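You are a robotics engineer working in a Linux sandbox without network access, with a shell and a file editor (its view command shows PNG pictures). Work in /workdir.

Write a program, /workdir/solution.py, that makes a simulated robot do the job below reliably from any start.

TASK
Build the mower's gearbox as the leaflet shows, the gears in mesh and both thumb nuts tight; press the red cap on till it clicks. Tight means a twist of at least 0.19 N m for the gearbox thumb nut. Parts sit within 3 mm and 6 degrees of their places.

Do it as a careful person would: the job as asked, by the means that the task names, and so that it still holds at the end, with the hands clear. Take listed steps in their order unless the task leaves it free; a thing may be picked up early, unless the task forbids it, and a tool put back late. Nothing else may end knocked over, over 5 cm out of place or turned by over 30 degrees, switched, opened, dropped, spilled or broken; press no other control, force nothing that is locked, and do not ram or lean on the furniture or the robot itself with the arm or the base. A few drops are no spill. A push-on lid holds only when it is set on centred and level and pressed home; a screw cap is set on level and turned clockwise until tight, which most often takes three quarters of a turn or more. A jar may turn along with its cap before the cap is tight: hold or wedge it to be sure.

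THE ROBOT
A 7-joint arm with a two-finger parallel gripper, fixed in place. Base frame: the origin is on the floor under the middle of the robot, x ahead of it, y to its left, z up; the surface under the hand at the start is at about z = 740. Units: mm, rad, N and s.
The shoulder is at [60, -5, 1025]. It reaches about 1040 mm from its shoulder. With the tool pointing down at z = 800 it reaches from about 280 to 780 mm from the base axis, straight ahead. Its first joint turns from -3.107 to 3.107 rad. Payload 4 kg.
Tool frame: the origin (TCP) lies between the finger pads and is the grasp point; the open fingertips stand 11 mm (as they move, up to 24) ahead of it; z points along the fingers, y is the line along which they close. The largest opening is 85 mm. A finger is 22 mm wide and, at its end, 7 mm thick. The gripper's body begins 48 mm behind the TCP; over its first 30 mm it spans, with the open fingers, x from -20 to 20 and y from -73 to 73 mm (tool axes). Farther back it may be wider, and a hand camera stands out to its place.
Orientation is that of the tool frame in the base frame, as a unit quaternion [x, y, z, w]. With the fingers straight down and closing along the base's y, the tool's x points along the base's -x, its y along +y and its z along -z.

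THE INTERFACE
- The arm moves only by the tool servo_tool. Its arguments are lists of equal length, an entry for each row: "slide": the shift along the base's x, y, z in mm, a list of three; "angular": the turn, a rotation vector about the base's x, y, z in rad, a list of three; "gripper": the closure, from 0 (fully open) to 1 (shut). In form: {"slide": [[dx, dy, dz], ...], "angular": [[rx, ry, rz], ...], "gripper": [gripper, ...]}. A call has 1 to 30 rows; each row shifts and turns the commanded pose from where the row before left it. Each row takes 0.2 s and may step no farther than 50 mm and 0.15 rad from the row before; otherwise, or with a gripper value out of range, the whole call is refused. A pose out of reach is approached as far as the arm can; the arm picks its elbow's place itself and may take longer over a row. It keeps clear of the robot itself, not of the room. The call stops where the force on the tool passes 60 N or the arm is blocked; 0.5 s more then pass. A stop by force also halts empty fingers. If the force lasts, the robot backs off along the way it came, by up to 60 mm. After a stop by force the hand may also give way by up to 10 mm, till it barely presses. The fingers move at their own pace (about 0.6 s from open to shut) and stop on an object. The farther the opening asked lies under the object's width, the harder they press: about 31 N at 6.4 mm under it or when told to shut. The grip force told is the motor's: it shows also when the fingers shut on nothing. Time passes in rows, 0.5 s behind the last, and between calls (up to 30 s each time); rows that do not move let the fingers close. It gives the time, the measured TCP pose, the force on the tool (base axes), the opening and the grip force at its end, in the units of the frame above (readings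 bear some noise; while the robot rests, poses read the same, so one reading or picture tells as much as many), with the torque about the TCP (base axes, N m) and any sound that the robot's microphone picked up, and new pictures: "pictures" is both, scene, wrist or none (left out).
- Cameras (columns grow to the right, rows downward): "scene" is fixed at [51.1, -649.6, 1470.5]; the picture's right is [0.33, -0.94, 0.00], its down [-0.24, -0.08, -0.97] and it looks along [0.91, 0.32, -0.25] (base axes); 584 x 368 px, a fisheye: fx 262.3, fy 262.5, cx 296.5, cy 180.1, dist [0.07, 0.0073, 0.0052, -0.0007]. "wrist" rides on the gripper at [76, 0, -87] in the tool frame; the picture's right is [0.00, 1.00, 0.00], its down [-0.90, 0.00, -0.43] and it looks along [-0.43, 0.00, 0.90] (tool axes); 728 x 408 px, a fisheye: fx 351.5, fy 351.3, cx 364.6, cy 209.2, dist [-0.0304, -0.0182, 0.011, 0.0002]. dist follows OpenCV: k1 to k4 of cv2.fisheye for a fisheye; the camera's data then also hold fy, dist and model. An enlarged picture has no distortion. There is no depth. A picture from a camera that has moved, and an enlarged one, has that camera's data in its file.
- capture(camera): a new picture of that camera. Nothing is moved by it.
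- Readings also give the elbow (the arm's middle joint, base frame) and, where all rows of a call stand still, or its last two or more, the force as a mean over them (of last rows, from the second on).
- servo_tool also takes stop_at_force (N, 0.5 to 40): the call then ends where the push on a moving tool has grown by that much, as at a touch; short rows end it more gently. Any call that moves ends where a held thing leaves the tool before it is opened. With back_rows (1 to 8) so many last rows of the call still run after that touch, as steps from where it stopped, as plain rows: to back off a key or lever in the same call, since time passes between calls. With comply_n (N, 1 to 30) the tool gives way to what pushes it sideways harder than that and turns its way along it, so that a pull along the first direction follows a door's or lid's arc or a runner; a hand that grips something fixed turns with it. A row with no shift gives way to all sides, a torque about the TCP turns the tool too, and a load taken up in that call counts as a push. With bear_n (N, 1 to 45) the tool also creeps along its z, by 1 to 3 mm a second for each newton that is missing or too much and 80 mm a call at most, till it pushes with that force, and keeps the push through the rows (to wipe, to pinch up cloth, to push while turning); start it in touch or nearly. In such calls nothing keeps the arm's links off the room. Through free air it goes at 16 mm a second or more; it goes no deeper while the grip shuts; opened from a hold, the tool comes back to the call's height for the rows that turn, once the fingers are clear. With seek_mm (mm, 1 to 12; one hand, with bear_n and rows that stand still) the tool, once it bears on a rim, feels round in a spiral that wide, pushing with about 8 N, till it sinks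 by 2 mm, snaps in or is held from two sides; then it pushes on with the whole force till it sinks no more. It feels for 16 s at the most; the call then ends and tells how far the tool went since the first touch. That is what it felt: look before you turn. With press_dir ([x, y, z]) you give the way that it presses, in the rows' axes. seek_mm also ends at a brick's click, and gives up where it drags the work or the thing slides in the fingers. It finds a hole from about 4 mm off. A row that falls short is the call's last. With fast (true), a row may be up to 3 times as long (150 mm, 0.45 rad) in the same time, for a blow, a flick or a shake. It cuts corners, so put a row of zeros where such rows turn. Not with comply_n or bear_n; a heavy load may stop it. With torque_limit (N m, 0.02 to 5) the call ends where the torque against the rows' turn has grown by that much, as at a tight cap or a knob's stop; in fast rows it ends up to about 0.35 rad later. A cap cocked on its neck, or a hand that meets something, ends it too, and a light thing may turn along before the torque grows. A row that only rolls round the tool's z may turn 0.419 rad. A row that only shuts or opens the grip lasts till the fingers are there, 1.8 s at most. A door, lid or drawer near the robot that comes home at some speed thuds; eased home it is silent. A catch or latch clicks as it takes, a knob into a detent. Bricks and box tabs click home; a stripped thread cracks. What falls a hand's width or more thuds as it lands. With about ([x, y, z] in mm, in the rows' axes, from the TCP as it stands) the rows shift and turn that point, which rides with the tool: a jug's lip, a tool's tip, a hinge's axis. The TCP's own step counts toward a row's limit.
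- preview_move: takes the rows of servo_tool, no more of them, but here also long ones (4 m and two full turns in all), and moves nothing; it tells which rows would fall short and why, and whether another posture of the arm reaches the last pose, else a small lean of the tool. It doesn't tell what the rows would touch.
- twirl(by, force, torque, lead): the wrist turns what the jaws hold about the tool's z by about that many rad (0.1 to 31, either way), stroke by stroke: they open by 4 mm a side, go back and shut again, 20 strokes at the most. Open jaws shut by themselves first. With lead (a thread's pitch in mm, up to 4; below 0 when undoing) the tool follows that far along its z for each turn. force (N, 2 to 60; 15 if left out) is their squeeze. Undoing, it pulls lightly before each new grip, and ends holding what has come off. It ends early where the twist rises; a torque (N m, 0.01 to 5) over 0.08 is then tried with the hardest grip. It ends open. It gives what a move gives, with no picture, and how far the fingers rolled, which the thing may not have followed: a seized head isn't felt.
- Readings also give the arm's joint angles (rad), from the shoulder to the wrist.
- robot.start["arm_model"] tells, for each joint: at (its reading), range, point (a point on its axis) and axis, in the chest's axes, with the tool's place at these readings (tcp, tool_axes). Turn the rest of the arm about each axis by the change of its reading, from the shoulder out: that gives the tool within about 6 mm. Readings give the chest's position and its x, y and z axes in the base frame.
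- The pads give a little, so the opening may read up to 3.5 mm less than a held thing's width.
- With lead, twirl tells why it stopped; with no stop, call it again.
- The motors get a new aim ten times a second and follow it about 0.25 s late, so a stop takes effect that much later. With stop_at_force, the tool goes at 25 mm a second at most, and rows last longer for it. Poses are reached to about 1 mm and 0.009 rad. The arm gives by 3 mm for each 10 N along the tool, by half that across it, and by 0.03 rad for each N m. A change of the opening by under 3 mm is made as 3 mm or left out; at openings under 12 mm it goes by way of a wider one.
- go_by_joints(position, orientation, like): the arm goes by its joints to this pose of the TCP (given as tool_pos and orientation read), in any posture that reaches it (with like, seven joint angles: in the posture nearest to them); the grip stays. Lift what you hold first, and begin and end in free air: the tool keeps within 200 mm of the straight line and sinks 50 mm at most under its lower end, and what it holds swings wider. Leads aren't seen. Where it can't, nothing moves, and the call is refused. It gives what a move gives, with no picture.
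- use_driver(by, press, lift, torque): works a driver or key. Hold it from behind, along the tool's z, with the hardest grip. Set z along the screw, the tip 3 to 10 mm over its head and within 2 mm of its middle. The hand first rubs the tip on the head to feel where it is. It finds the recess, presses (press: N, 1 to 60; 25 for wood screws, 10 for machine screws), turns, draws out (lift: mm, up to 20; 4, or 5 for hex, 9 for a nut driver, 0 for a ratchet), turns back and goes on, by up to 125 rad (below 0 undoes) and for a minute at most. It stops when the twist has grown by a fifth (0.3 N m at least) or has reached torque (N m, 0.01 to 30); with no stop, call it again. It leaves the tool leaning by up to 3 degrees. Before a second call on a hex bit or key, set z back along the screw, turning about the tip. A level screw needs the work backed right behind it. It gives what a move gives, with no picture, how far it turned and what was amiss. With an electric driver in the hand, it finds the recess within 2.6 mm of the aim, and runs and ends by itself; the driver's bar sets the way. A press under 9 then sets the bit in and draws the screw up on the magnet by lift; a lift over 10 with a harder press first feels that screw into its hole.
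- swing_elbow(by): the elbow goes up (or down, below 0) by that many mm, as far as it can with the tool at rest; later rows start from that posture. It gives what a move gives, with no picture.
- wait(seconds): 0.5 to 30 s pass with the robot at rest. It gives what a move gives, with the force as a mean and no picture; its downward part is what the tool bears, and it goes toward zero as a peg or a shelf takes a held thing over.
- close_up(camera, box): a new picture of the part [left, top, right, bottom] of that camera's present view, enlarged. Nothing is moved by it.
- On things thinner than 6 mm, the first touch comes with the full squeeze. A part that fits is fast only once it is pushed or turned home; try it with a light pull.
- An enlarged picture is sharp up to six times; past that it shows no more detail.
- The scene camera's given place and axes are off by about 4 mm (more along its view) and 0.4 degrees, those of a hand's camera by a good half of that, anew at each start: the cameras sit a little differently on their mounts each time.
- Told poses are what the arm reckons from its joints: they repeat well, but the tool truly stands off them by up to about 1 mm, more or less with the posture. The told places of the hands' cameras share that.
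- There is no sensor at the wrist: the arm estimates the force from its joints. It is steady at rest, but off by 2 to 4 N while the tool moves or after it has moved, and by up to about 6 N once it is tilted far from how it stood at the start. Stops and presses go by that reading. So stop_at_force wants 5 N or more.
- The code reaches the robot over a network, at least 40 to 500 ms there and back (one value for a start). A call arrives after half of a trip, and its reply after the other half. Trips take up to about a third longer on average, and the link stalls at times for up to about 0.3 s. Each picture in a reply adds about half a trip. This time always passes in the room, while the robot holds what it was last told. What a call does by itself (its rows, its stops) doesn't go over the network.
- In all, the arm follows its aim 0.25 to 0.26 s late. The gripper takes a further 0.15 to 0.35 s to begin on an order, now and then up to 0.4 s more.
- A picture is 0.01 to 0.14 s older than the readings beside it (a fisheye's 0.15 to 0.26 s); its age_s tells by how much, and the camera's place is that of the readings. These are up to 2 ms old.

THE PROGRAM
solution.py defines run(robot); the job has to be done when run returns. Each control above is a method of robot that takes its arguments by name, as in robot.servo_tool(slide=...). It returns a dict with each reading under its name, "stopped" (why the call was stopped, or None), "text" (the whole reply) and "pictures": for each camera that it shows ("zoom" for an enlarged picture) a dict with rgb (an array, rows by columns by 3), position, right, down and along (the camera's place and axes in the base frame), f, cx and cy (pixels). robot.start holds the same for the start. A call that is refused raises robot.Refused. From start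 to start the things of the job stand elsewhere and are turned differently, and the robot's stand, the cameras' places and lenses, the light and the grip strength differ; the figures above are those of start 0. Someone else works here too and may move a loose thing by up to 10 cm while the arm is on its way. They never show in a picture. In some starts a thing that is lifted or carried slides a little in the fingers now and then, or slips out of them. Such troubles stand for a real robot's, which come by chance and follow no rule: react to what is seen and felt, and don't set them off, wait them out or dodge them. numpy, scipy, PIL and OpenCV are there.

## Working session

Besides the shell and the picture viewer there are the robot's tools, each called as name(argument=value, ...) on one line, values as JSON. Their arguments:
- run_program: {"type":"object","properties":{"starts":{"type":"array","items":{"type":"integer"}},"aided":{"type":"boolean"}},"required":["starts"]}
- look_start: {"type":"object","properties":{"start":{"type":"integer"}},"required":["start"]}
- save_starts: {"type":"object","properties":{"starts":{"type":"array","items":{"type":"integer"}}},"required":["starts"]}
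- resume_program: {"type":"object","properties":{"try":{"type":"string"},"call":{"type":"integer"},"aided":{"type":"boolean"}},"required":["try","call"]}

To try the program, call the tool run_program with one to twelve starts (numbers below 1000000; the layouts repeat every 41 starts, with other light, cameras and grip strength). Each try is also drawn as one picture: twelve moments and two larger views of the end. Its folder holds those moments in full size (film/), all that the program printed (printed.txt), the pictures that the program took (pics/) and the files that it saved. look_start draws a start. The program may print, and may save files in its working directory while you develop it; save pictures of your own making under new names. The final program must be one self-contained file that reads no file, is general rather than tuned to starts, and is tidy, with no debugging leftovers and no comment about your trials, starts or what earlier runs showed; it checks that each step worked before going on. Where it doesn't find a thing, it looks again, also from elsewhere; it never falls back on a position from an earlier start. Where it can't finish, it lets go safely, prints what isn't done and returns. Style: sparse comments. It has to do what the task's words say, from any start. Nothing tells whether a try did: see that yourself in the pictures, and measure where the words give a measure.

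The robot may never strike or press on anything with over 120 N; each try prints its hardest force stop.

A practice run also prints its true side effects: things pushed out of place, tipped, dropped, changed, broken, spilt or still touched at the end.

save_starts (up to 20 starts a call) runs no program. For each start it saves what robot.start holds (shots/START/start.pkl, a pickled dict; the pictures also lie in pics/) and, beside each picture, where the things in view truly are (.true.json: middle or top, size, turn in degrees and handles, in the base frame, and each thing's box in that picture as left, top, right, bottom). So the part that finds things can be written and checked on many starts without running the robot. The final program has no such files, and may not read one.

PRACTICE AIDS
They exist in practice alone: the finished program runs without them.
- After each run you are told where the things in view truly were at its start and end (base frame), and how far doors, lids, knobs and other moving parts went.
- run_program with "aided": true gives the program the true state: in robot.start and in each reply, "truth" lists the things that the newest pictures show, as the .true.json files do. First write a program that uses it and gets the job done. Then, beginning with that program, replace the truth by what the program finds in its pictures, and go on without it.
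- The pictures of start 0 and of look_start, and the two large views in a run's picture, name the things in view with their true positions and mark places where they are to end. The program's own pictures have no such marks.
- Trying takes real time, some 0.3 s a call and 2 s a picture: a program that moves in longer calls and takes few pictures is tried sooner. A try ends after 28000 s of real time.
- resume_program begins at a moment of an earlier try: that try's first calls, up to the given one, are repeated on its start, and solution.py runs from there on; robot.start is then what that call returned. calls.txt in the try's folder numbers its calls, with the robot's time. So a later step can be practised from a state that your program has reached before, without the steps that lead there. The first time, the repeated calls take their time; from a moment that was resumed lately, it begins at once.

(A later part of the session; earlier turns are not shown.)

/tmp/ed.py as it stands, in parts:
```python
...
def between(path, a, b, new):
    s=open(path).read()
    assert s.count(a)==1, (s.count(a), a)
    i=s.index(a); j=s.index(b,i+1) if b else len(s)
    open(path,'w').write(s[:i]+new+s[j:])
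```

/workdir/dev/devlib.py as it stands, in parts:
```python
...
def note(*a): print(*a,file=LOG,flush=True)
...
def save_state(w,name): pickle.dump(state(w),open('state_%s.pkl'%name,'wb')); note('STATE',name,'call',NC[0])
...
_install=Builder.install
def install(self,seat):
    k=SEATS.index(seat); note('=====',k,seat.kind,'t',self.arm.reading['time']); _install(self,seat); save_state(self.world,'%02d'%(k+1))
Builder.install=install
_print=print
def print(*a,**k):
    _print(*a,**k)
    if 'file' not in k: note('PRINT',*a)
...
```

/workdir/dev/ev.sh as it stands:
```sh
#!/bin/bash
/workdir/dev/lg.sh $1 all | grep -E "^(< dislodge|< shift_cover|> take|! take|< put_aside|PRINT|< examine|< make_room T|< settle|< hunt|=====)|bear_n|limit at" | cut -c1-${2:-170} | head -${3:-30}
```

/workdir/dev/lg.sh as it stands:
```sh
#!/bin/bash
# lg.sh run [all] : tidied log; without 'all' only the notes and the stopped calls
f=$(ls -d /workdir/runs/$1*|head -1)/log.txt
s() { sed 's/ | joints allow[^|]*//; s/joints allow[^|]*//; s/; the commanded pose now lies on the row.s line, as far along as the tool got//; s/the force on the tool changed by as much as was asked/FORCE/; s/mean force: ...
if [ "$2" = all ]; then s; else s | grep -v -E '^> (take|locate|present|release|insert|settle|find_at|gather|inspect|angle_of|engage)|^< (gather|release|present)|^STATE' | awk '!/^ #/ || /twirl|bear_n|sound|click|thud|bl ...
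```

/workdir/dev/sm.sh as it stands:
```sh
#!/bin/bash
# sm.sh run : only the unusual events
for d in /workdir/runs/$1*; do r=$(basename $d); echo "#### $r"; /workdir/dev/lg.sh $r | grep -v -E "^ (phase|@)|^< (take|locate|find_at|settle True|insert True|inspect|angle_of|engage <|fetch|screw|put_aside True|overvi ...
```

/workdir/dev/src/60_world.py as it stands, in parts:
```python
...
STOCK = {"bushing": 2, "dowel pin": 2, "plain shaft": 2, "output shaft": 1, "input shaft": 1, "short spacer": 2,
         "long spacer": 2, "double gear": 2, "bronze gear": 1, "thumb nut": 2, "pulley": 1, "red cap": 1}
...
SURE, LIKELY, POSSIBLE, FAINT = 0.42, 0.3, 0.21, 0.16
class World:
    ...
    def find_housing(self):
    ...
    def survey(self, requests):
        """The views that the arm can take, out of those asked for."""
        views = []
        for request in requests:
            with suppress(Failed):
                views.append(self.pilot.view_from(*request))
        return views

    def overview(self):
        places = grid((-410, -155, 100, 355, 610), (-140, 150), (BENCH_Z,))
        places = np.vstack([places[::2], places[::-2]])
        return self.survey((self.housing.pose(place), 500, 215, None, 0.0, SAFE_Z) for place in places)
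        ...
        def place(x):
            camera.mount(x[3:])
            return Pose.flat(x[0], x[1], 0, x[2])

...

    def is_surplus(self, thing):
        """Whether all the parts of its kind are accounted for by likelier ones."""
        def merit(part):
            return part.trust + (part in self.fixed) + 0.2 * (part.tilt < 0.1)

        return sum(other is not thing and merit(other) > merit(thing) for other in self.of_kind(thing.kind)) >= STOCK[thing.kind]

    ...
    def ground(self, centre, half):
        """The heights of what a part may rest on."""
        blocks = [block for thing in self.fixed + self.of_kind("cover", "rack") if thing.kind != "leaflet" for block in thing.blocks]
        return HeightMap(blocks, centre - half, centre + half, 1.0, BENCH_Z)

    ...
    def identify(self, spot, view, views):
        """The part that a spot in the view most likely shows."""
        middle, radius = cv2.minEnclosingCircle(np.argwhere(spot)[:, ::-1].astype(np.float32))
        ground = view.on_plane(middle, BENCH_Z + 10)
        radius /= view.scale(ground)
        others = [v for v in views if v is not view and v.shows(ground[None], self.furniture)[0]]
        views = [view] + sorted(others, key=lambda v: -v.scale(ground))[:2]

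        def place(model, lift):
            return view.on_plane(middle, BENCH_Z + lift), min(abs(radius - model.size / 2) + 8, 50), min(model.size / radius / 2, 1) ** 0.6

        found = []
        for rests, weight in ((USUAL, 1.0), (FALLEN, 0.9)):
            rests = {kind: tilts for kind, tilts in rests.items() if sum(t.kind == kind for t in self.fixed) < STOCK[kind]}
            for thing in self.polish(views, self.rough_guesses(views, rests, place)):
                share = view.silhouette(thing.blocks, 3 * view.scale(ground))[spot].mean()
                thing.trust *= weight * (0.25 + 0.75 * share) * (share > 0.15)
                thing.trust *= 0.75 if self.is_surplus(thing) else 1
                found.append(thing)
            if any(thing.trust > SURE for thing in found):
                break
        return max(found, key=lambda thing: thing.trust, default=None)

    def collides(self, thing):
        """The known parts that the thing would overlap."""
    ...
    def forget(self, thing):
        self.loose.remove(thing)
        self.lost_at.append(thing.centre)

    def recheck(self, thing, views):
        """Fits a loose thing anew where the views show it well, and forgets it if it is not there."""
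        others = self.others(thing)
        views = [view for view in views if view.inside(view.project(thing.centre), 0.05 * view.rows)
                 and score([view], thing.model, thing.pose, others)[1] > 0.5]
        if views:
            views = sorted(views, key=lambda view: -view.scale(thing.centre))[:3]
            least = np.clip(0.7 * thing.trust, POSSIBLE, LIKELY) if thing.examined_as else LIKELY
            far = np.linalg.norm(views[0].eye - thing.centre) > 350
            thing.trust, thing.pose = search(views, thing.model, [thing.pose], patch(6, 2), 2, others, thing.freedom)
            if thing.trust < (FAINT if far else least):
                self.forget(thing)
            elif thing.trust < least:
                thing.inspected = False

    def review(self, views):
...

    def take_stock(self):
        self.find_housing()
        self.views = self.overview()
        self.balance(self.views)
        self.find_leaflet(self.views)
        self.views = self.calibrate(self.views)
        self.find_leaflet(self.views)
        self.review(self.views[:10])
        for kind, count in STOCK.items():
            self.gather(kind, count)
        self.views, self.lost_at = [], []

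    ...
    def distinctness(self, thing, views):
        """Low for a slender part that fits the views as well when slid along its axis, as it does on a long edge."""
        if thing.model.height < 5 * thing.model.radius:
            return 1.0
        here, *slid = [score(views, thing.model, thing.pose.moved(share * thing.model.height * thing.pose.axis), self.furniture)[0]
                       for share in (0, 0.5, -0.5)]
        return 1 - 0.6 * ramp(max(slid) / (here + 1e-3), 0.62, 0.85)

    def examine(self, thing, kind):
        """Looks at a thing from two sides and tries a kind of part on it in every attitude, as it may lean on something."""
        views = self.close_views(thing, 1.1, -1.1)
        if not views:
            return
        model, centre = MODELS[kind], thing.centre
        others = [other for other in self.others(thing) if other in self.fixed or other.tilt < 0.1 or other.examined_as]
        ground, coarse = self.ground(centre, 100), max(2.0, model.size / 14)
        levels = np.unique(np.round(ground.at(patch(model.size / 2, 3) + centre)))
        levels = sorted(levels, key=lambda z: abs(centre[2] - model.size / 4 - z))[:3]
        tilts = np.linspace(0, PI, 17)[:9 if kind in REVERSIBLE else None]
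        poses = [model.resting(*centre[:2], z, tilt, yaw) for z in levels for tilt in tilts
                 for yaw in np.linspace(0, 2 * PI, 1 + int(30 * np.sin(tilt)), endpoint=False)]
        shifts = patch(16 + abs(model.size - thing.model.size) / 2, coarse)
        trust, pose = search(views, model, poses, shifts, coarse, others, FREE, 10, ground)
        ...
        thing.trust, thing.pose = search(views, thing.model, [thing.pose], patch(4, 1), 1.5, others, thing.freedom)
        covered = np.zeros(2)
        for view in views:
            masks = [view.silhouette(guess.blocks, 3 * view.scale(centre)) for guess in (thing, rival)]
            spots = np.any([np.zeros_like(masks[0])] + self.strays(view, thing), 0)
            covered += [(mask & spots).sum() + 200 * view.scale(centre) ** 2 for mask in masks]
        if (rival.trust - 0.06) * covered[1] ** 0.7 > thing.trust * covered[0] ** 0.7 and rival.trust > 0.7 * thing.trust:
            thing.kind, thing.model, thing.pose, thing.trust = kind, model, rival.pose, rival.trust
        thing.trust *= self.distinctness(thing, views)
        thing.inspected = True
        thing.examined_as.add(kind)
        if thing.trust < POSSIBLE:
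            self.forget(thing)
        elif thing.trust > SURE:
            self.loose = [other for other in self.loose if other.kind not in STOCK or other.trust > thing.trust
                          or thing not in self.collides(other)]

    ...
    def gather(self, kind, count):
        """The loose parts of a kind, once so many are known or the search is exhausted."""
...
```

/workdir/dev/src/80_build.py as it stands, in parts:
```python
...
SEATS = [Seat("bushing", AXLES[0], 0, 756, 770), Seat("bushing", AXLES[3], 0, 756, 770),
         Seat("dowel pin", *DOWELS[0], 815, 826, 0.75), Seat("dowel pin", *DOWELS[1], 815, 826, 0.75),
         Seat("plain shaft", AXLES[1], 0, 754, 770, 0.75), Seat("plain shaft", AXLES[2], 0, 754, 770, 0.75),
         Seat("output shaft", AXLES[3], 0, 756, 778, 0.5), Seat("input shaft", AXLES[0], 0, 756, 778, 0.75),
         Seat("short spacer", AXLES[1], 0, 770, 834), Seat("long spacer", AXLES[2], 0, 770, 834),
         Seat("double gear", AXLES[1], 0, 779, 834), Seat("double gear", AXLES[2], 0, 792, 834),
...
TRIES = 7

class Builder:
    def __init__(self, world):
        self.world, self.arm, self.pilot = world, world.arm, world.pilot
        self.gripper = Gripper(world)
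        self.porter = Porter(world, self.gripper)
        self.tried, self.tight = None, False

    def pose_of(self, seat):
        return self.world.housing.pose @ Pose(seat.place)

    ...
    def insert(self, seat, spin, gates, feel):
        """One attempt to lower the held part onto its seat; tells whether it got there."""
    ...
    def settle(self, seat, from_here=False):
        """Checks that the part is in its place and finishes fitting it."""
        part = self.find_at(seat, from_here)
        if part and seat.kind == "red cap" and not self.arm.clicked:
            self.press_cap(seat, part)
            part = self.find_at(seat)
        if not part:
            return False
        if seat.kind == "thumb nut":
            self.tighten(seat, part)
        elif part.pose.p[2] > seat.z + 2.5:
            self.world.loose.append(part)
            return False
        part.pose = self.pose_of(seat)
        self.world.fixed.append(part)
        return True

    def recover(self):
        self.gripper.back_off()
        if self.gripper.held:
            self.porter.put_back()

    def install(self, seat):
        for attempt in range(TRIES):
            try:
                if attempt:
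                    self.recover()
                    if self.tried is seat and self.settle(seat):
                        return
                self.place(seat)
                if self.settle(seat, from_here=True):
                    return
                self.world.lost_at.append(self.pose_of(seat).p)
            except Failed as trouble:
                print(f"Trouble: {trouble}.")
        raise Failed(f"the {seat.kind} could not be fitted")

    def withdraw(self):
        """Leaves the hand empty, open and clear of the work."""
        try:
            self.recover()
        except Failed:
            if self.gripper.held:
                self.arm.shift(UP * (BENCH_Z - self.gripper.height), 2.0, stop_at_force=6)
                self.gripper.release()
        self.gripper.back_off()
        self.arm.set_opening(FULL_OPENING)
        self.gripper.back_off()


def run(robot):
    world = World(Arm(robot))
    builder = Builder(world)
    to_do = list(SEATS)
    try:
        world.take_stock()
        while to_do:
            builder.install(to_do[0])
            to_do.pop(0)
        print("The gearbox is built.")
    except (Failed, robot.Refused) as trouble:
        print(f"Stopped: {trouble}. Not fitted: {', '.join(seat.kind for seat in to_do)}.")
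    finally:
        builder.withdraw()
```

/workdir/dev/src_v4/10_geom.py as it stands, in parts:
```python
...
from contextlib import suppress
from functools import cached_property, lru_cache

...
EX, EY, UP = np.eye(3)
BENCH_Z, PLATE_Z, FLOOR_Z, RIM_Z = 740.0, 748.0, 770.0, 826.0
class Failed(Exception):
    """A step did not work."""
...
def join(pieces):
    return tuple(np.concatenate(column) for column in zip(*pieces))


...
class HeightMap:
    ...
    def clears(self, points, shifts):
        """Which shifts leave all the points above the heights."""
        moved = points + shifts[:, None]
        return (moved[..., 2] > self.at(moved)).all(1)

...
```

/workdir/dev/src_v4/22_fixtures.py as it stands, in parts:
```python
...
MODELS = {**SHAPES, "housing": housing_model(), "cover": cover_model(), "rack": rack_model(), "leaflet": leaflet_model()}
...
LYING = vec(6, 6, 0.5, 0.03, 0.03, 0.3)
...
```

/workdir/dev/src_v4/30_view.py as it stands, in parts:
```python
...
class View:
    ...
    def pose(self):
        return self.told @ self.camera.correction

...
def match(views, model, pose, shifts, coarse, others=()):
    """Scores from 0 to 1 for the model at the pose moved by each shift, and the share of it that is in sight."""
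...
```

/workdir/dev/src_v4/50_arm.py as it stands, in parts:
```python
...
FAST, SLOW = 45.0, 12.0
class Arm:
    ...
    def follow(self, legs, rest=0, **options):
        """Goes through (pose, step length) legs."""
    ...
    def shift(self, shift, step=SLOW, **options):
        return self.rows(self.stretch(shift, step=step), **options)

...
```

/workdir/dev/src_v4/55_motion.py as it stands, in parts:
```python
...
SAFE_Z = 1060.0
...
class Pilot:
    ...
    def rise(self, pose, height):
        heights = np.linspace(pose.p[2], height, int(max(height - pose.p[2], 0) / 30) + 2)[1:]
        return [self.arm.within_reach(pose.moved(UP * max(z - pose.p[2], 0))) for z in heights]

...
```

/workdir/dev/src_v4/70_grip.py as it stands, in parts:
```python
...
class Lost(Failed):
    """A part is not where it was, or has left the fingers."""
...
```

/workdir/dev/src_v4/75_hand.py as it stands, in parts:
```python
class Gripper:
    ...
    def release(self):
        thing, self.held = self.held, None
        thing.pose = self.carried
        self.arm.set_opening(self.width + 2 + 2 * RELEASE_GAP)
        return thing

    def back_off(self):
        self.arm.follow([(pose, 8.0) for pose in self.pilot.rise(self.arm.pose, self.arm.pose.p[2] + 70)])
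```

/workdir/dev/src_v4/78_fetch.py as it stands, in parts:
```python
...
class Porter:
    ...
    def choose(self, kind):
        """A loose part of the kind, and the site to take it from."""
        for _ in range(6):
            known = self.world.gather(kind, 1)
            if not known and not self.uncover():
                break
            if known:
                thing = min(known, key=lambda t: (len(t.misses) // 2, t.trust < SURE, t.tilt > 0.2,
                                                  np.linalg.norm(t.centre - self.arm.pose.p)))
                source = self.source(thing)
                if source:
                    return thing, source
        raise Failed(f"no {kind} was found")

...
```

```bash
cd /workdir/dev && python - <<'EOF'
import sys; sys.path.insert(0,'/workdir/dev'); from ed import *
f='src/60_world.py'
sub(f,'''        thing.trust *= self.distinctness(thing, views)
''','''        sunk = thing.freedom is LYING and not ground.clears(thing.pose(thing.model.kernel), UP[None])[0]
        thing.trust *= 0.4 if sunk else self.distinctness(thing, views)
''')
f='src/78_fetch.py'
sub(f,'''            known = self.world.gather(kind, 1)
''','''            stubborn = sum(thing.kind == kind and len(thing.misses) % 6 == 5 for thing in self.world.loose)
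            known = self.world.gather(kind, 1 + stubborn)
''')
EOF
cd .. && dev/mk.sh dev/devlib.py dev/p1.py
```

```text
2489 solution.py
```

run_program(starts=[41,42,43,44,45,46], aided=true)

```text
start 41: the program ran to its end; ended at 1937 s after 725 calls; force stops 0; side effects: none; picture: runs/035_start41/film.png
truly, at the start (base frame, mm): bronze bushing middle [242.0, 450.0, 751.0], turned 150.0 degrees; plain shaft middle [580.0, 169.0, 788.0], turned -46.0 degrees; dowel pin middle [585.0, 371.0, 754.0], turned 91.0 degrees; bronze bushing middle [465.0, 474.0, 751.0], turned 40.0 degrees; plain shaft middle [610.0, 138.0, 788.0], turned -46.0 degrees; dowel pin middle [615.0, 396.0, 754.0], turned -89.0 degrees; short spacer middle [314.0, 637.0, 744.0], turned -134.0 degrees; double gear middle [43.0, 578.0, 752.0], turned 53.0 degrees; long spacer middle [163.0, 389.0, 751.0], turned -148.0 degrees; long spacer middle [195.0, 422.0, 751.0], turned 145.0 degrees; double gear middle [155.0, 494.0, 752.0], turned -129.0 degrees; short spacer middle [320.0, 534.0, 744.0], turned 179.0 degrees; input shaft middle [860.0, 99.0, 794.0], turned -156.0 degrees; output shaft middle [521.0, 70.0, 780.0], turned -118.0 degrees; bronze gear middle [679.0, -108.0, 749.0], turned -143.0 degrees; gearbox cover middle [341.0, 219.0, 752.0], turned -43.0 degrees
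truly, at the end (base frame, mm): plain shaft middle [424.0, 382.0, 794.0], turned -90.0 degrees; dowel pin middle [367.0, 353.0, 829.0], turned 1.0 degrees; plain shaft middle [467.0, 339.0, 794.0], turned -90.0 degrees; dowel pin middle [563.0, 330.0, 829.0], turned -134.0 degrees; output shaft middle [509.0, 297.0, 796.0], turned -146.0 degrees; gearbox cover middle [452.0, 354.0, 838.0], turned -45.0 degrees; belt pulley middle [382.0, 425.0, 845.0], turned 100.0 degrees; gearbox thumb nut middle [348.0, 458.0, 847.0], turned -58.0 degrees; gearbox thumb nut middle [556.0, 250.0, 847.0], turned 119.0 degrees; red shaft cap middle [382.0, 425.0, 862.0], turned 141.0 degrees; gearbox leaflet middle [603.0, 591.0, 873.0], turned -43.0 degrees
The gearbox is built.
calls 725 views 144 real 1086 MB 298

start 42: the program ran to its end; ended at 1944 s after 714 calls; force stops 0; side effects: none; picture: runs/035_start42/film.png
truly, at the start (base frame, mm): bronze bushing middle [328.0, 87.0, 751.0], turned 91.0 degrees; plain shaft middle [442.0, -405.0, 788.0], turned -90.0 degrees; dowel pin middle [459.0, -646.0, 754.0], turned 166.0 degrees; bronze bushing middle [723.0, 67.0, 751.0], turned 74.0 degrees; plain shaft middle [442.0, -448.0, 788.0], turned -90.0 degrees; dowel pin middle [390.0, -133.0, 754.0], turned 23.0 degrees; short spacer middle [374.0, 99.0, 744.0], turned -46.0 degrees; double gear middle [466.0, 212.0, 752.0], turned 51.0 degrees; long spacer middle [457.0, 22.0, 751.0], turned -138.0 degrees; long spacer middle [567.0, -106.0, 751.0], turned -140.0 degrees; double gear middle [299.0, 208.0, 752.0], turned -13.0 degrees; short spacer middle [481.0, 73.0, 744.0], turned -146.0 degrees; input shaft middle [313.0, -573.0,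 794.0], turned 155.0 degrees; output shaft middle [535.0, -381.0, 780.0], turned 119.0 degrees; bronze gear middle [255.0, -446.0, 749.0], turned -95.0 degrees; gearbox cover middle [300.0, -170.0, 752.0], turned -90.0 degrees
truly, at the end (base frame, mm): plain shaft middle [470.0, -130.0, 794.0], turned 135.0 degrees; dowel pin middle [531.0, -265.0, 829.0], turned 151.0 degrees; plain shaft middle [470.0, -190.0, 794.0], turned -179.0 degrees; output shaft middle [470.0, -250.0, 796.0], turned 44.0 degrees; gearbox cover middle [470.0, -170.0, 838.0], turned -90.0 degrees; belt pulley middle [470.0, -70.0, 845.0], turned 120.0 degrees; gearbox thumb nut middle [470.0, -23.0, 847.0], turned 62.0 degrees; gearbox thumb nut middle [470.0, -317.0, 847.0], turned 68.0 degrees; red shaft cap middle [470.0, -70.0, 862.0], turned -93.0 degrees
The gearbox is built.
calls 714 views 139 real 1152 MB 276

start 43: the program ran to its end; ended at 2381 s after 840 calls; force stops 0; side effects: none; picture: runs/035_start43/film.png
truly, at the start (base frame, mm): bronze bushing middle [408.0, 604.0, 751.0], turned -133.0 degrees; plain shaft middle [670.0, 97.0, 788.0], turned -45.0 degrees; bronze bushing middle [170.0, 387.0, 751.0], turned -117.0 degrees; short spacer middle [406.0, 435.0, 744.0], turned 14.0 degrees; double gear middle [257.0, 519.0, 752.0], turned -64.0 degrees; long spacer middle [328.0, 686.0, 751.0], turned 18.0 degrees; long spacer middle [451.0, 499.0, 751.0], turned -48.0 degrees; double gear middle [68.0, 450.0, 752.0], turned 151.0 degrees; short spacer middle [320.0, 415.0, 744.0], turned -3.0 degrees; input shaft middle [757.0, -151.0, 794.0], turned -159.0 degrees; output shaft middle [731.0, 239.0, 780.0], turned 35.0 degrees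; bronze gear middle [588.0, -24.0, 749.0], turned 149.0 degrees; gearbox cover middle [403.0, 155.0, 752.0], turned -40.0 degrees; belt pulley middle [856.0, 215.0, 749.0], turned -34.0 degrees; gearbox thumb nut middle [233.0, 272.0, 752.0], turned 139.0 degrees; gearbox thumb nut middle [235.0, 376.0, 752.0], turned 106.0 degrees
truly, at the end (base frame, mm): plain shaft middle [495.0, 311.0, 794.0], turned -88.0 degrees; dowel pin middle [633.0, 259.0, 829.0], turned 87.0 degrees; plain shaft middle [537.0, 269.0, 794.0], turned -90.0 degrees; output shaft middle [580.0, 226.0, 796.0], turned -6.0 degrees; gearbox cover middle [523.0, 283.0, 838.0], turned -45.0 degrees; belt pulley middle [452.0, 353.0, 845.0], turned -130.0 degrees; gearbox thumb nut middle [419.0, 387.0, 847.0], turned -17.0 degrees; gearbox thumb nut middle [627.0, 179.0, 847.0], turned 118.0 degrees; red shaft cap middle [452.0, 354.0, 862.0], turned -171.0 degrees; gearbox leaflet middle [722.0, 473.0, 873.0], turned -46.0 degrees
The gearbox is built.
calls 840 views 173 real 1402 MB 384

start 44: the program ran to its end; ended at 1782 s after 738 calls; force stops 0; side effects: none; picture: runs/035_start44/film.png
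truly, at the start (base frame, mm): bronze bushing middle [265.0, 641.0, 751.0], turned 79.0 degrees; plain shaft middle [634.0, 274.0, 788.0], turned -45.0 degrees; bronze bushing middle [419.0, 679.0, 751.0], turned -179.0 degrees; plain shaft middle [665.0, 244.0, 788.0], turned -45.0 degrees; short spacer middle [259.0, 541.0, 744.0], turned -99.0 degrees; double gear middle [398.0, 822.0, 752.0], turned 163.0 degrees; long spacer middle [99.0, 626.0, 751.0], turned 122.0 degrees; long spacer middle [191.0, 582.0, 751.0], turned 41.0 degrees; double gear middle [38.0, 718.0, 752.0], turned 168.0 degrees; short spacer middle [463.0, 729.0, 744.0], turned -23.0 degrees; input shaft middle [694.0, 324.0, 794.0], turned 116.0 degrees; output shaft middle [708.0, 41.0, 780.0], turned 152.0 degrees; bronze gear middle [503.0, 167.0, 749.0], turned -33.0 degrees; gearbox cover middle [355.0, 351.0, 752.0], turned -44.0 degrees; belt pulley middle [834.0, 206.0, 749.0], turned -34.0 degrees; gearbox thumb nut middle [154.0, 455.0, 752.0], turned -77.0 degrees
truly, at the end (base frame, mm): plain shaft middle [460.0, 488.0, 794.0], turned -90.0 degrees; plain shaft middle [502.0, 446.0, 794.0], turned -90.0 degrees; dowel pin middle [598.0, 436.0, 829.0], turned 54.0 degrees; output shaft middle [545.0, 403.0, 796.0], turned 119.0 degrees; gearbox cover middle [488.0, 460.0, 838.0], turned -45.0 degrees; belt pulley middle [417.0, 531.0, 845.0], turned -77.0 degrees; gearbox thumb nut middle [384.0, 564.0, 847.0], turned 106.0 degrees; gearbox thumb nut middle [592.0, 356.0, 847.0], turned -64.0 degrees; red shaft cap middle [417.0, 531.0, 862.0], turned 5.0 degrees
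The gearbox is built.
calls 738 views 149 real 1026 MB 320

start 45: the program crashed; ended at 558 s after 270 calls; force stops 0; side effects: none; picture: runs/035_start45/film.png
truly, at the start (base frame, mm): bronze bushing middle [609.0, 139.0, 751.0], turned -2.0 degrees; plain shaft middle [492.0, -255.0, 788.0], turned -90.0 degrees; dowel pin middle [636.0, -340.0, 754.0], turned -161.0 degrees; bronze bushing middle [383.0, 423.0, 751.0], turned -116.0 degrees; plain shaft middle [492.0, -298.0, 788.0], turned -90.0 degrees; short spacer middle [688.0, 199.0, 744.0], turned -136.0 degrees; double gear middle [491.0, 365.0, 752.0], turned -93.0 degrees; long spacer middle [603.0, 395.0, 751.0], turned -47.0 degrees; long spacer middle [426.0, 480.0, 751.0], turned -39.0 degrees; double gear middle [354.0, 322.0, 752.0], turned 70.0 degrees; short spacer middle [492.0, 214.0, 744.0], turned 133.0 degrees; input shaft middle [407.0, -520.0, 794.0], turned -57.0 degrees; output shaft middle [607.0, -290.0, 780.0], turned 72.0 degrees; bronze gear middle [352.0, -280.0, 749.0], turned -96.0 degrees; gearbox cover middle [350.0, -20.0, 752.0], turned -90.0 degrees; belt pulley middle [552.0, -504.0, 749.0], turned -80.0 degrees
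truly, at the end (base frame, mm): bronze bushing middle [520.0, -100.0, 767.0], turned -46.0 degrees; plain shaft middle [526.0, -12.0, 810.0], turned 141.0 degrees; plain shaft middle [520.0, 20.0, 794.0], turned 180.0 degrees; double gear middle [491.0, 365.0, 752.0], turned -93.0 degrees; long spacer middle [603.0, 395.0, 751.0], turned -47.0 degrees; long spacer middle [426.0, 480.0, 751.0], turned -39.0 degrees; double gear middle [354.0, 322.0, 752.0], turned 70.0 degrees; short spacer middle [492.0, 214.0, 744.0], turned 133.0 degrees; input shaft middle [407.0, -520.0, 794.0], turned -57.0 degrees; output shaft middle [607.0, -290.0, 780.0], turned 72.0 degrees; bronze gear middle [352.0, -280.0, 749.0], turned -96.0 degrees; gearbox cover middle [350.0, -20.0, 752.0], turned -90.0 degrees; belt pulley middle [552.0, -504.0, 749.0], turned -80.0 degrees; gearbox thumb nut middle [338.0, 185.0, 752.0], turned -103.0 degrees; gearbox thumb nut middle [324.0, 483.0, 752.0], turned 28.0 degrees
unpy>", line 88, in _run_code
  File "solution.py", line 2489, in run
    t=time.time(); _run(Rec(robot)); _print('calls',NC[0],'views',_n[0],'real %.0f'%(time.time()-t),'MB',__import__('resource').getrusage(0).ru_maxrss//1024)
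                   ~~~~^^^^^^^^^^^^
  File "solution.py", line 2367, in run
    builder.install(to_do[0])
    ~~~~~~~~~~~~~~~^^^^^^^^^^
  File "solution.py", line 2470, in install
    k=SEATS.index(seat); note('=====',k,seat.kind,'t',self.arm.reading['time']); _install(self,seat); save_state(self.world,'%02d'%(k+1))
                                                                                 ~~~~~~~~^^^^^^^^^^^
  File "solution.py", line 2339, in install
    self.place(seat)
    ~~~~~~~~~~^^^^^^
  File "solution.py", line 2225, in place
    spin = self.porter.fetch(seat.kind, self.pose_of(seat), seat.lean)
  File "solution.py", line 2446, in g
    try: r=f(self,*a,**k)
           ~^^^^^^^^^^^^^
  File "solution.py", line 2046, in fetch
    thing, source = self.choose(kind)
                    ~~~~~~~~~~~^^^^^^
  File "solution.py", line 1895, in choose
    known = self.world.gather(kind, 1 + stubborn)
  File "solution.py", line 2446, in g
    try: r=f(self,*a,**k)
           ~^^^^^^^^^^^^^
  File "solution.py", line 1584, in gather
    for _ in self.searches(kind):
             ~~~~~~~~~~~~~^^^^^^
  File "solution.py", line 1575, in searches
    for thing in self.hunt(kind, views, tilts):
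                 ~~~~~~~~~^^^^^^^^^^^^^^^^^^^^
  File "solution.py", line 2446, in g
    try: r=f(self,*a,**k)
           ~^^^^^^^^^^^^^
  File "solution.py", line 1540, in hunt
    guess.trust = np.mean(sorted(values + [0, FAINT])[-2:]) * self.distinctness(guess, near) ** 0.5
                                                              ~~~~~~~~~~~~~~~~~^^^^^^^^^^^^^
  File "solution.py", line 1472, in distinctness
    here, *slid = [score(views, thing.model, thing.pose.moved(share * thing.model.height * thing.pose.axis), self.furniture)[0]
                   ~~~~~^^^^^^^^^^^^^^^^^^^^^^^^^^^^^^^^^^^^^^^^^^^^^^^^^^^^^^^^^^^^^^^^^^^^^^^^^^^^^^^^^^^^^^^^^^^^^^^^^^^^
  File "solution.py", line 830, in score
    coarse = max(0.8, min(np.linalg.norm(view.eye - pose(model.centre)) for view in views) / 280)
                      ~~~^^^^^^^^^^^^^^^^^^^^^^^^^^^^^^^^^^^^^^^^^^^^^^^^^^^^^^^^^^^^^^^^^
ValueError: min() iterable argument is empty

start 46: the program ran to its end; ended at 1926 s after 789 calls; force stops 0; side effects: none; picture: runs/035_start46/film.png
truly, at the start (base frame, mm): bronze bushing middle [323.0, 29.0, 751.0], turned -67.0 degrees; plain shaft middle [489.0, -403.0, 788.0], turned -95.0 degrees; dowel pin middle [565.0, -451.0, 754.0], turned 173.0 degrees; bronze bushing middle [742.0, 83.0, 751.0], turned 3.0 degrees; plain shaft middle [485.0, -446.0, 788.0], turned -95.0 degrees; dowel pin middle [516.0, -650.0, 754.0], turned -81.0 degrees; short spacer middle [505.0, 57.0, 744.0], turned -39.0 degrees; double gear middle [538.0, 246.0, 752.0], turned 60.0 degrees; long spacer middle [448.0, 40.0, 751.0], turned -67.0 degrees; long spacer middle [619.0, -177.0, 751.0], turned -24.0 degrees; double gear middle [393.0, 255.0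, 752.0], turned 88.0 degrees; short spacer middle [645.0, 151.0, 744.0], turned 12.0 degrees; input shaft middle [674.0, -499.0, 794.0], turned 157.0 degrees; output shaft middle [454.0, -314.0, 788.0], turned -86.0 degrees; bronze gear middle [327.0, -501.0, 749.0], turned 117.0 degrees; gearbox cover middle [356.0, -183.0, 752.0], turned -90.0 degrees
truly, at the end (base frame, mm): plain shaft middle [520.0, -130.0, 794.0], turned 144.0 degrees; plain shaft middle [520.0, -190.0, 794.0], turned 175.0 degrees; dowel pin middle [581.0, -266.0, 829.0], turned -110.0 degrees; output shaft middle [520.0, -250.0, 796.0], turned 141.0 degrees; gearbox cover middle [520.0, -171.0, 838.0], turned -90.0 degrees; belt pulley middle [520.0, -70.0, 845.0], turned -129.0 degrees; gearbox thumb nut middle [520.0, -317.0, 847.0], turned 83.0 degrees; gearbox thumb nut middle [520.0, -23.0, 847.0], turned -107.0 degrees; red shaft cap middle [520.0, -70.0, 862.0], turned 9.0 degrees; gearbox leaflet middle [781.0, -220.0, 873.0], turned -90.0 degrees
The gearbox is built.
calls 789 views 154 real 1148 MB 362
```

```bash
cd /workdir && dev/sm.sh 035_start45 170 30; dev/sm.sh 035_start43 150 24; cat runs/035_start45/printed.txt | head -5
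```

```text
#### 035_start45
===== 4 plain shaft t 392.1
 #210 t426 30 rows [ 31.1 255.4 105. ] [ -0.4 0.2 -125.3] g1.00 -> [ 80.5 3.2 956.7] F [-0.7, 0.4, 0.9] w 0.0 30.2 | heard: thud | stopped in row 30: the held thing left 
PRINT Trouble: the plain shaft slipped out of the fingers.
< settle False 9s
===== 5 plain shaft t 494.8
< hunt [] 0s
#### 035_start43
< hunt [<thumb nut [182.7 -2.1 781.8] tilt 79 trust 0.22> <thumb nut [257. 46.6 759.8] tilt 79 trust 0.21>] 128s
< hunt [<thumb nut [263.4 65.7 771. ] tilt 0 trust 0.33> <thumb nut [267.6 -70.1 764. ] tilt 0 trust 0.33> <thumb nut [240. 63.6 764. ] tilt 0 trust 0
===== 3 dowel pin t 659.8
< insert False 9s
Trouble: the plain shaft slipped out of the fingers.
Traceback (most recent call last):
```

```bash
cd /workdir && dev/lg.sh 035_start45 all | awk '/#209 /{f=1} f' | grep -v -E "^> (locate|gather)| rows " | cut -c1-190 | head -50; dev/lg.sh 035_start43 all | grep -E "^(< (examine|hunt|gather thumb|inspect|overview|circuit)|stock|=====)" | head -24 | cut -c1-170
```

```text
< take None <plain shaft [335.3 -28.2 787.7] tilt 0 trust 0.65> true [335.5 -28.5 788. ] tilt 0 z [748.0, 828.0] yaw -0 7s
< fetch 0.00 10s
> insert plain shaft 0.00 []
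> present plain shaft 0.00
! present Lost('the plain shaft slipped out of the fingers')
! insert Lost('the plain shaft slipped out of the fingers')
PRINT Trouble: the plain shaft slipped out of the fingers.
> settle plain shaft
> find_at plain shaft False
 #212 t430 swing_elbow {'by': 150} -> [ 80. 3.2 1026.6] F [0.0, 0.8, 1.2] w 0.0 30.1 out of reach, approached as far as the arm can: row 1
 #216 look v047 [ 60. 0. 794.]
 #219 look v048 [ 60. 0. 794.]
 #222 look v049 [ 60. 0. 794.]
< find_at None 9s
< settle False 9s
> fetch plain shaft <P [ 60. 0. 754.]> 0.75
< gather [<plain shaft [378.5 -28.1 788. ] tilt 0 trust 0.76>] 0s
> inspect <plain shaft [378.5 -28.1 788. ] tilt 0 trust 0.76>
 #225 look v050 [378. -28. 788.]
< inspect [v050] <plain shaft [378.2 -28.1 788. ] tilt 0 trust 0.63> true [378.5 -28.5 788. ] tilt 0 z [748.0, 828.0] yaw -0 3s
> take <plain shaft [378.2 -28.1 788. ] tilt 0 trust 0.63> <plan 0.49 lean 0 x 0 holdcost 0.12 open 28>
 #229 look v051 [378. -28. 788.]
< locate None <plain shaft [378.6 -27.9 788. ] tilt 0 trust 0.63> true [378.5 -28.5 788. ] tilt 0 z [748.0, 828.0] yaw -0 0s
 #232 t468 wait {'seconds': 0.5} -> [378.4 -27.6 826.6] F [-0.4, 0.9, 2.4] w 27.9 0.1 
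 #233 look v052 [379. -28. 788.]
< locate None <plain shaft [378.3 -28.3 788. ] tilt 0 trust 0.63> true [378.5 -28.5 788. ] tilt 0 z [748.0, 828.0] yaw -0 0s
< take None <plain shaft [378.3 -28.3 788. ] tilt 0 trust 0.63> true [378.5 -28.5 788. ] tilt 0 z [748.0, 828.0] yaw -0 6s
< fetch 0.00 10s
> insert plain shaft 0.00 []
> present plain shaft 0.00
 #237 t480 swing_elbow {'by': 150} -> [ 60.5 0.6 956.4] F [-0.4, 1.3, 0.2] w 12.1 37.6 out of reach, approached as far as the arm can: row 1
 #239 look v053 [ 60. -0. 807.]
 sight [ 0.2 -0.2 0. ] [-0. 0.4 -0. ] score 0.97 <plain shaft [ 60.3 -0.1 871.7] tilt 1 trust 0.63> true [ 60.5 -0.2 872. ] tilt 1 z [832.0, 912.0] yaw 270
< present [<P [ 60.6 -0.3 754. ]> v053] 4s
 @ lower to 746.0: height 753.9 off [ 0.5 -0.1] rot [ 0.2 0. -0.2]
< insert True 7s
> release
< release <plain shaft [ 60.8 0.2 793.9] tilt 0 trust 0.63> 1s
> settle plain shaft
> find_at plain shaft True
 #244 t495 wait {'seconds': 0.5} -> [ 61.5 0.2 902.1] F [-0.4, 1.8, 1.2] w 20.9 0.0 
 #245 look v054 [ 60. 0. 794.]
< find_at <plain shaft [ 60.4 -0.1 793.3] tilt 0 trust 0.73> 1s
< settle True 1s
STATE 05 call 245
===== 5 plain shaft t 494.8
> fetch plain shaft <P [120. -0. 754.]> 0.75
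 #246 t496 swing_elbow {'by': 150} -> [ 61.5 0.2 902.2] F [-0.5, 1.6, 1.1] w 20.9 0.1 out of reach, approached as far as the arm can: row 1
 #250 look v055 [ 80. 3. 740.]
> examine <thumb nut [-105. -182.2 751.4] tilt 79 trust 0.66> plain shaft
< overview [v003 v004 v005 v006 v007 v008] 27s
< inspect [v018] <plain shaft [377.9 -28.1 788. ] tilt 0 trust 0.65> true [377.8 -27.3 788. ] tilt 0 z [748.0, 828.0] yaw -0 8s
< inspect [v019] <thumb nut [ -96.8 -212.8 752. ] tilt 80 trust 0.67> true [ -97.4 -212.4 752. ] tilt 79 z [736.0, 768.0] yaw 184 4s
< inspect [v020] <thumb nut [-168.9 -138.5 752. ] tilt 79 trust 0.62> true [-169.5 -137.4 752. ] tilt 79 z [736.0, 768.0] yaw 151 3s
< examine None <thumb nut [ -96.7 -212.6 752.1] tilt 79 trust 0.22> true [ -50.7 -143.1 752. ] tilt 79 z [731.0, 772.0] yaw -9 12s
< examine None <thumb nut [-169.2 -138.2 752.2] tilt 80 trust 0.67> true [-169.5 -137.4 752. ] tilt 79 z [736.0, 768.0] yaw 151 15s
< hunt [<thumb nut [182.7 -2.1 781.8] tilt 79 trust 0.22> <thumb nut [257. 46.6 759.8] tilt 79 trust 0.21>] 128s
< examine None <thumb nut [182. -1. 788.] tilt 42 trust 0.10> true [ -50.7 -143.1 752. ] tilt 79 z [731.0, 772.0] yaw -9 17s
< examine None <thumb nut [256.8 70.6 771. ] tilt 0 trust 0.21> true [ -50.7 -143.1 752. ] tilt 79 z [731.0, 772.0] yaw -9 14s
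< hunt [<thumb nut [263.4 65.7 771. ] tilt 0 trust 0.33> <thumb nut [267.6 -70.1 764. ] tilt 0 trust 0.33> <thumb nut [240. 63.6 764. ] tilt 0 trust 0.33>] 13s
< examine None <thumb nut [259.3 67.1 763.9] tilt 38 trust 0.06> true [ -50.7 -143.1 752. ] tilt 79 z [731.0, 772.0] yaw -9 20s
< examine None <thumb nut [268.3 -64.9 764. ] tilt 0 trust 0.08> true [ -50.7 -143.1 752. ] tilt 79 z [731.0, 772.0] yaw -9 18s
< examine None <thumb nut [243.6 64.5 764. ] tilt 0 trust 0.10> true [ -50.7 -143.1 752. ] tilt 79 z [731.0, 772.0] yaw -9 16s
< overview [v035 v036 v037 v038 v039 v040] 27s
< inspect [v045] <thumb nut [ -49.7 -143.5 751.9] tilt 79 trust 0.71> true [ -50.7 -143.1 752. ] tilt 79 z [731.0, 772.0] yaw -9 4s
< examine None <thumb nut [ -50.1 -143.3 752.1] tilt 80 trust 0.68> true [ -50.7 -143.1 752. ] tilt 79 z [731.0, 772.0] yaw -9 13s
stock: missing {}
===== 0 bushing t 486.9
< inspect [v048] <bushing [-223.2 -175.9 751. ] tilt 0 trust 0.76> true [-223.3 -175.6 751. ] tilt 0 z [740.0, 762.0] yaw -72 4s
===== 1 bushing t 550.8
< inspect [v053] <bushing [-207.4 146. 751. ] tilt 0 trust 0.74> true [-208.3 146.1 751. ] tilt 0 z [740.0, 762.0] yaw -88 5s
===== 2 dowel pin t 611.5
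< inspect [v058] <dowel pin [229.6 104.1 754. ] tilt 0 trust 0.63> true [229.3 104.3 754. ] tilt 0 z [740.0, 768.0] yaw -56 4s
===== 3 dowel pin t 659.8
```

```bash
cd /workdir/dev && python - <<'EOF'
import sys; sys.path.insert(0,'/workdir/dev'); from ed import *
f='src/30_view.py'
sub(f,'''    coarse = max(0.8, min(np.linalg.norm(view.eye - pose(model.centre)) for view in views) / 280)
    value, in_sight = match(views, model, pose, np.zeros((1, 3)), coarse, others)
''','''    distance = min((np.linalg.norm(view.eye - pose(model.centre)) for view in views), default=0)
    value, in_sight = match(views, model, pose, np.zeros((1, 3)), max(0.8, distance / 280), others)
''')
f='src/60_world.py'
sub(f,'''        model, centre = MODELS[kind], thing.centre
        others = [other''','''        model, centre, least = MODELS[kind], thing.centre, np.clip(0.5 * thing.trust, POSSIBLE, LIKELY)
        others = [other''')
sub(f,'''        if thing.trust < POSSIBLE:
            self.forget(thing)
        elif thing.trust > SURE:''','''        if thing.trust < least:
            self.forget(thing)
        elif thing.trust > SURE:''')
sub(f,'''    def take_stock(self):
        self.find_housing()
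''','''    def take_stock(self):
        self.housing, self.fixed, self.loose = None, [], []
        self.find_housing()
''')
sub(f,'''        for kind, count in STOCK.items():
            self.gather(kind, count)
''','''        for kind in STOCK:
            self.gather(kind, self.unfitted(kind))
''')
sub(f,'''    def is_surplus(self, thing):
''','''    def unfitted(self, kind):
        return STOCK.get(kind, 1) - sum(thing.kind == kind for thing in self.fixed)

    def is_surplus(self, thing):
''')
sub(f,'''if sum(t.kind == kind for t in self.fixed) < STOCK[kind]}''','''if self.unfitted(kind)}''')
f='src/80_build.py'
between(f,'''    def install(self, seat):''','''    def withdraw(self):''','''    def install(self, seat, again):
        if again:
            self.recover()
            if self.tried is seat and self.settle(seat):
                return
            self.world.gather(seat.kind, self.world.unfitted(seat.kind))
        self.place(seat)
        if not self.settle(seat, from_here=True):
            self.world.lost_at.append(self.pose_of(seat).p)
            raise Lost(f"the {seat.kind} did not stay in its place")

''')
between(f,'''def run(robot):''',None,'''def persist(step, tries):
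    """Runs step(again) until it works."""
    for attempt in range(tries):
        try:
            return step(attempt > 0)
        except Exception as trouble:
            print(f"Trouble: {trouble}.")
    raise Failed(f"a step failed {tries} times")


def run(robot):
    world = World(Arm(robot))
    builder = Builder(world)
    to_do = list(SEATS)
    try:
        persist(lambda again: world.take_stock(), 3)
        while to_do:
            persist(partial(builder.install, to_do[0]), TRIES)
            to_do.pop(0)
        print("The gearbox is built.")
    except Failed as trouble:
        print(f"Stopped, as {trouble}. Not fitted: {', '.join(seat.kind for seat in to_do)}.")
    builder.withdraw()
''')
sub('src/10_geom.py','from functools import cached_property, lru_cache','from functools import cached_property, lru_cache, partial')
sub('devlib.py','''def install(self,seat):
    k=SEATS.index(seat); note('=====',k,seat.kind,'t',self.arm.reading['time']); _install(self,seat); save_state(self.world,'%02d'%(k+1))
''','''def install(self,seat,again):
    k=SEATS.index(seat)
    if not again: note('=====',k,seat.kind,'t',self.arm.reading['time'])
    try: _install(self,seat,again)
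    except Failed: raise
    except Exception: print('BUG',__import__('traceback').format_exc()[-700:]); raise
    save_state(self.world,'%02d'%(k+1))
''')
EOF
cat p6.py p8.py p7.py mkres.sh
```

```text
def run(robot):
    w,b=resume(robot); done=len(w.fixed)-2
    for seat in SEATS[done:done+NSEATS]: b.install(seat)
NSEATS=1
def run(robot):
    w,b=resume(robot); done=len(w.fixed)-2
    for seat in SEATS[done:done+NSEATS]: b.install(seat)
NSEATS=2
def run(robot):
    w,b=resume(robot); done=len(w.fixed)-2
    for seat in SEATS[done:done+NSEATS]: b.install(seat)
NSEATS=3
#!/bin/bash
# mkres.sh statefile script
cd /workdir
python -c "
import pickle,sys
s=pickle.load(open('$1','rb')); s=s.get('state',s); import base64,zlib; print('STATE=pickle.loads(zlib.decompress(base64.b64decode(%r)))'%base64.b64encode(zlib.compress(pickle.dumps(s)))); print('resume at call',s['nc'],file=sys.stderr)" > /tmp/res.py
dev/mk.sh dev/devlib.py /tmp/res.py $2
```

```bash
cd /workdir/dev && python - <<'EOF'
import sys; sys.path.insert(0,'/workdir/dev'); from ed import *
f='src/60_world.py'
sub(f,'''        self.housing, self.fixed, self.loose = None, [], []
        self.find_housing()
''','''        self.arm.follow([(pose, FAST) for pose in self.pilot.rise(self.arm.pose, SAFE_Z)])
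        self.housing, self.fixed, self.loose = None, [], []
        self.find_housing()
''')
f='src/80_build.py'
sub(f,'''        if not part:
            return False
        if seat.kind == "thumb nut":
''','''        if not part:
            return False
        self.world.loose = [thing for thing in self.world.loose if thing not in self.world.collides(part)]
        if seat.kind == "thumb nut":
''')
sub(f,'''        try:
            self.recover()
        except Failed:
            if self.gripper.held:
                self.arm.shift(UP * (BENCH_Z - self.gripper.height), 2.0, stop_at_force=6)
                self.gripper.release()
        self.gripper.back_off()
''','''        with suppress(Failed):
            persist(lambda again: self.recover(), 2)
        if self.gripper.held:
            self.arm.shift(UP * (BENCH_Z - self.gripper.height), 2.0, stop_at_force=6)
            self.gripper.release()
            self.gripper.back_off()
''')
s=open(f).read()
i=s.index('def persist'); j=s.index('def run(robot)')
p=s[i:j]; s=s[:i]+s[j:]
s=s.replace('class Builder:',p+'class Builder:')
open(f,'w').write(s)
for n in '678':
    sub('p%s.py'%n,'b.install(seat)','persist(partial(b.install,seat),TRIES)')
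EOF
tail -32 src/80_build.py; cd ..; dev/mk.sh dev/devlib.py dev/p1.py
```

```text
                return
            self.world.gather(seat.kind, self.world.unfitted(seat.kind))
        self.place(seat)
        if not self.settle(seat, from_here=True):
            self.world.lost_at.append(self.pose_of(seat).p)
            raise Lost(f"the {seat.kind} did not stay in its place")

    def withdraw(self):
        """Leaves the hand empty, open and clear of the work."""
        with suppress(Failed):
            persist(lambda again: self.recover(), 2)
        if self.gripper.held:
            self.arm.shift(UP * (BENCH_Z - self.gripper.height), 2.0, stop_at_force=6)
            self.gripper.release()
            self.gripper.back_off()
        self.arm.set_opening(FULL_OPENING)
        self.gripper.back_off()


def run(robot):
    world = World(Arm(robot))
    builder = Builder(world)
    to_do = list(SEATS)
    try:
        persist(lambda again: world.take_stock(), 3)
        while to_do:
            persist(partial(builder.install, to_do[0]), TRIES)
            to_do.pop(0)
        print("The gearbox is built.")
    except Failed as trouble:
        print(f"Stopped, as {trouble}. Not fitted: {', '.join(seat.kind for seat in to_do)}.")
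    builder.withdraw()
2504 solution.py
```

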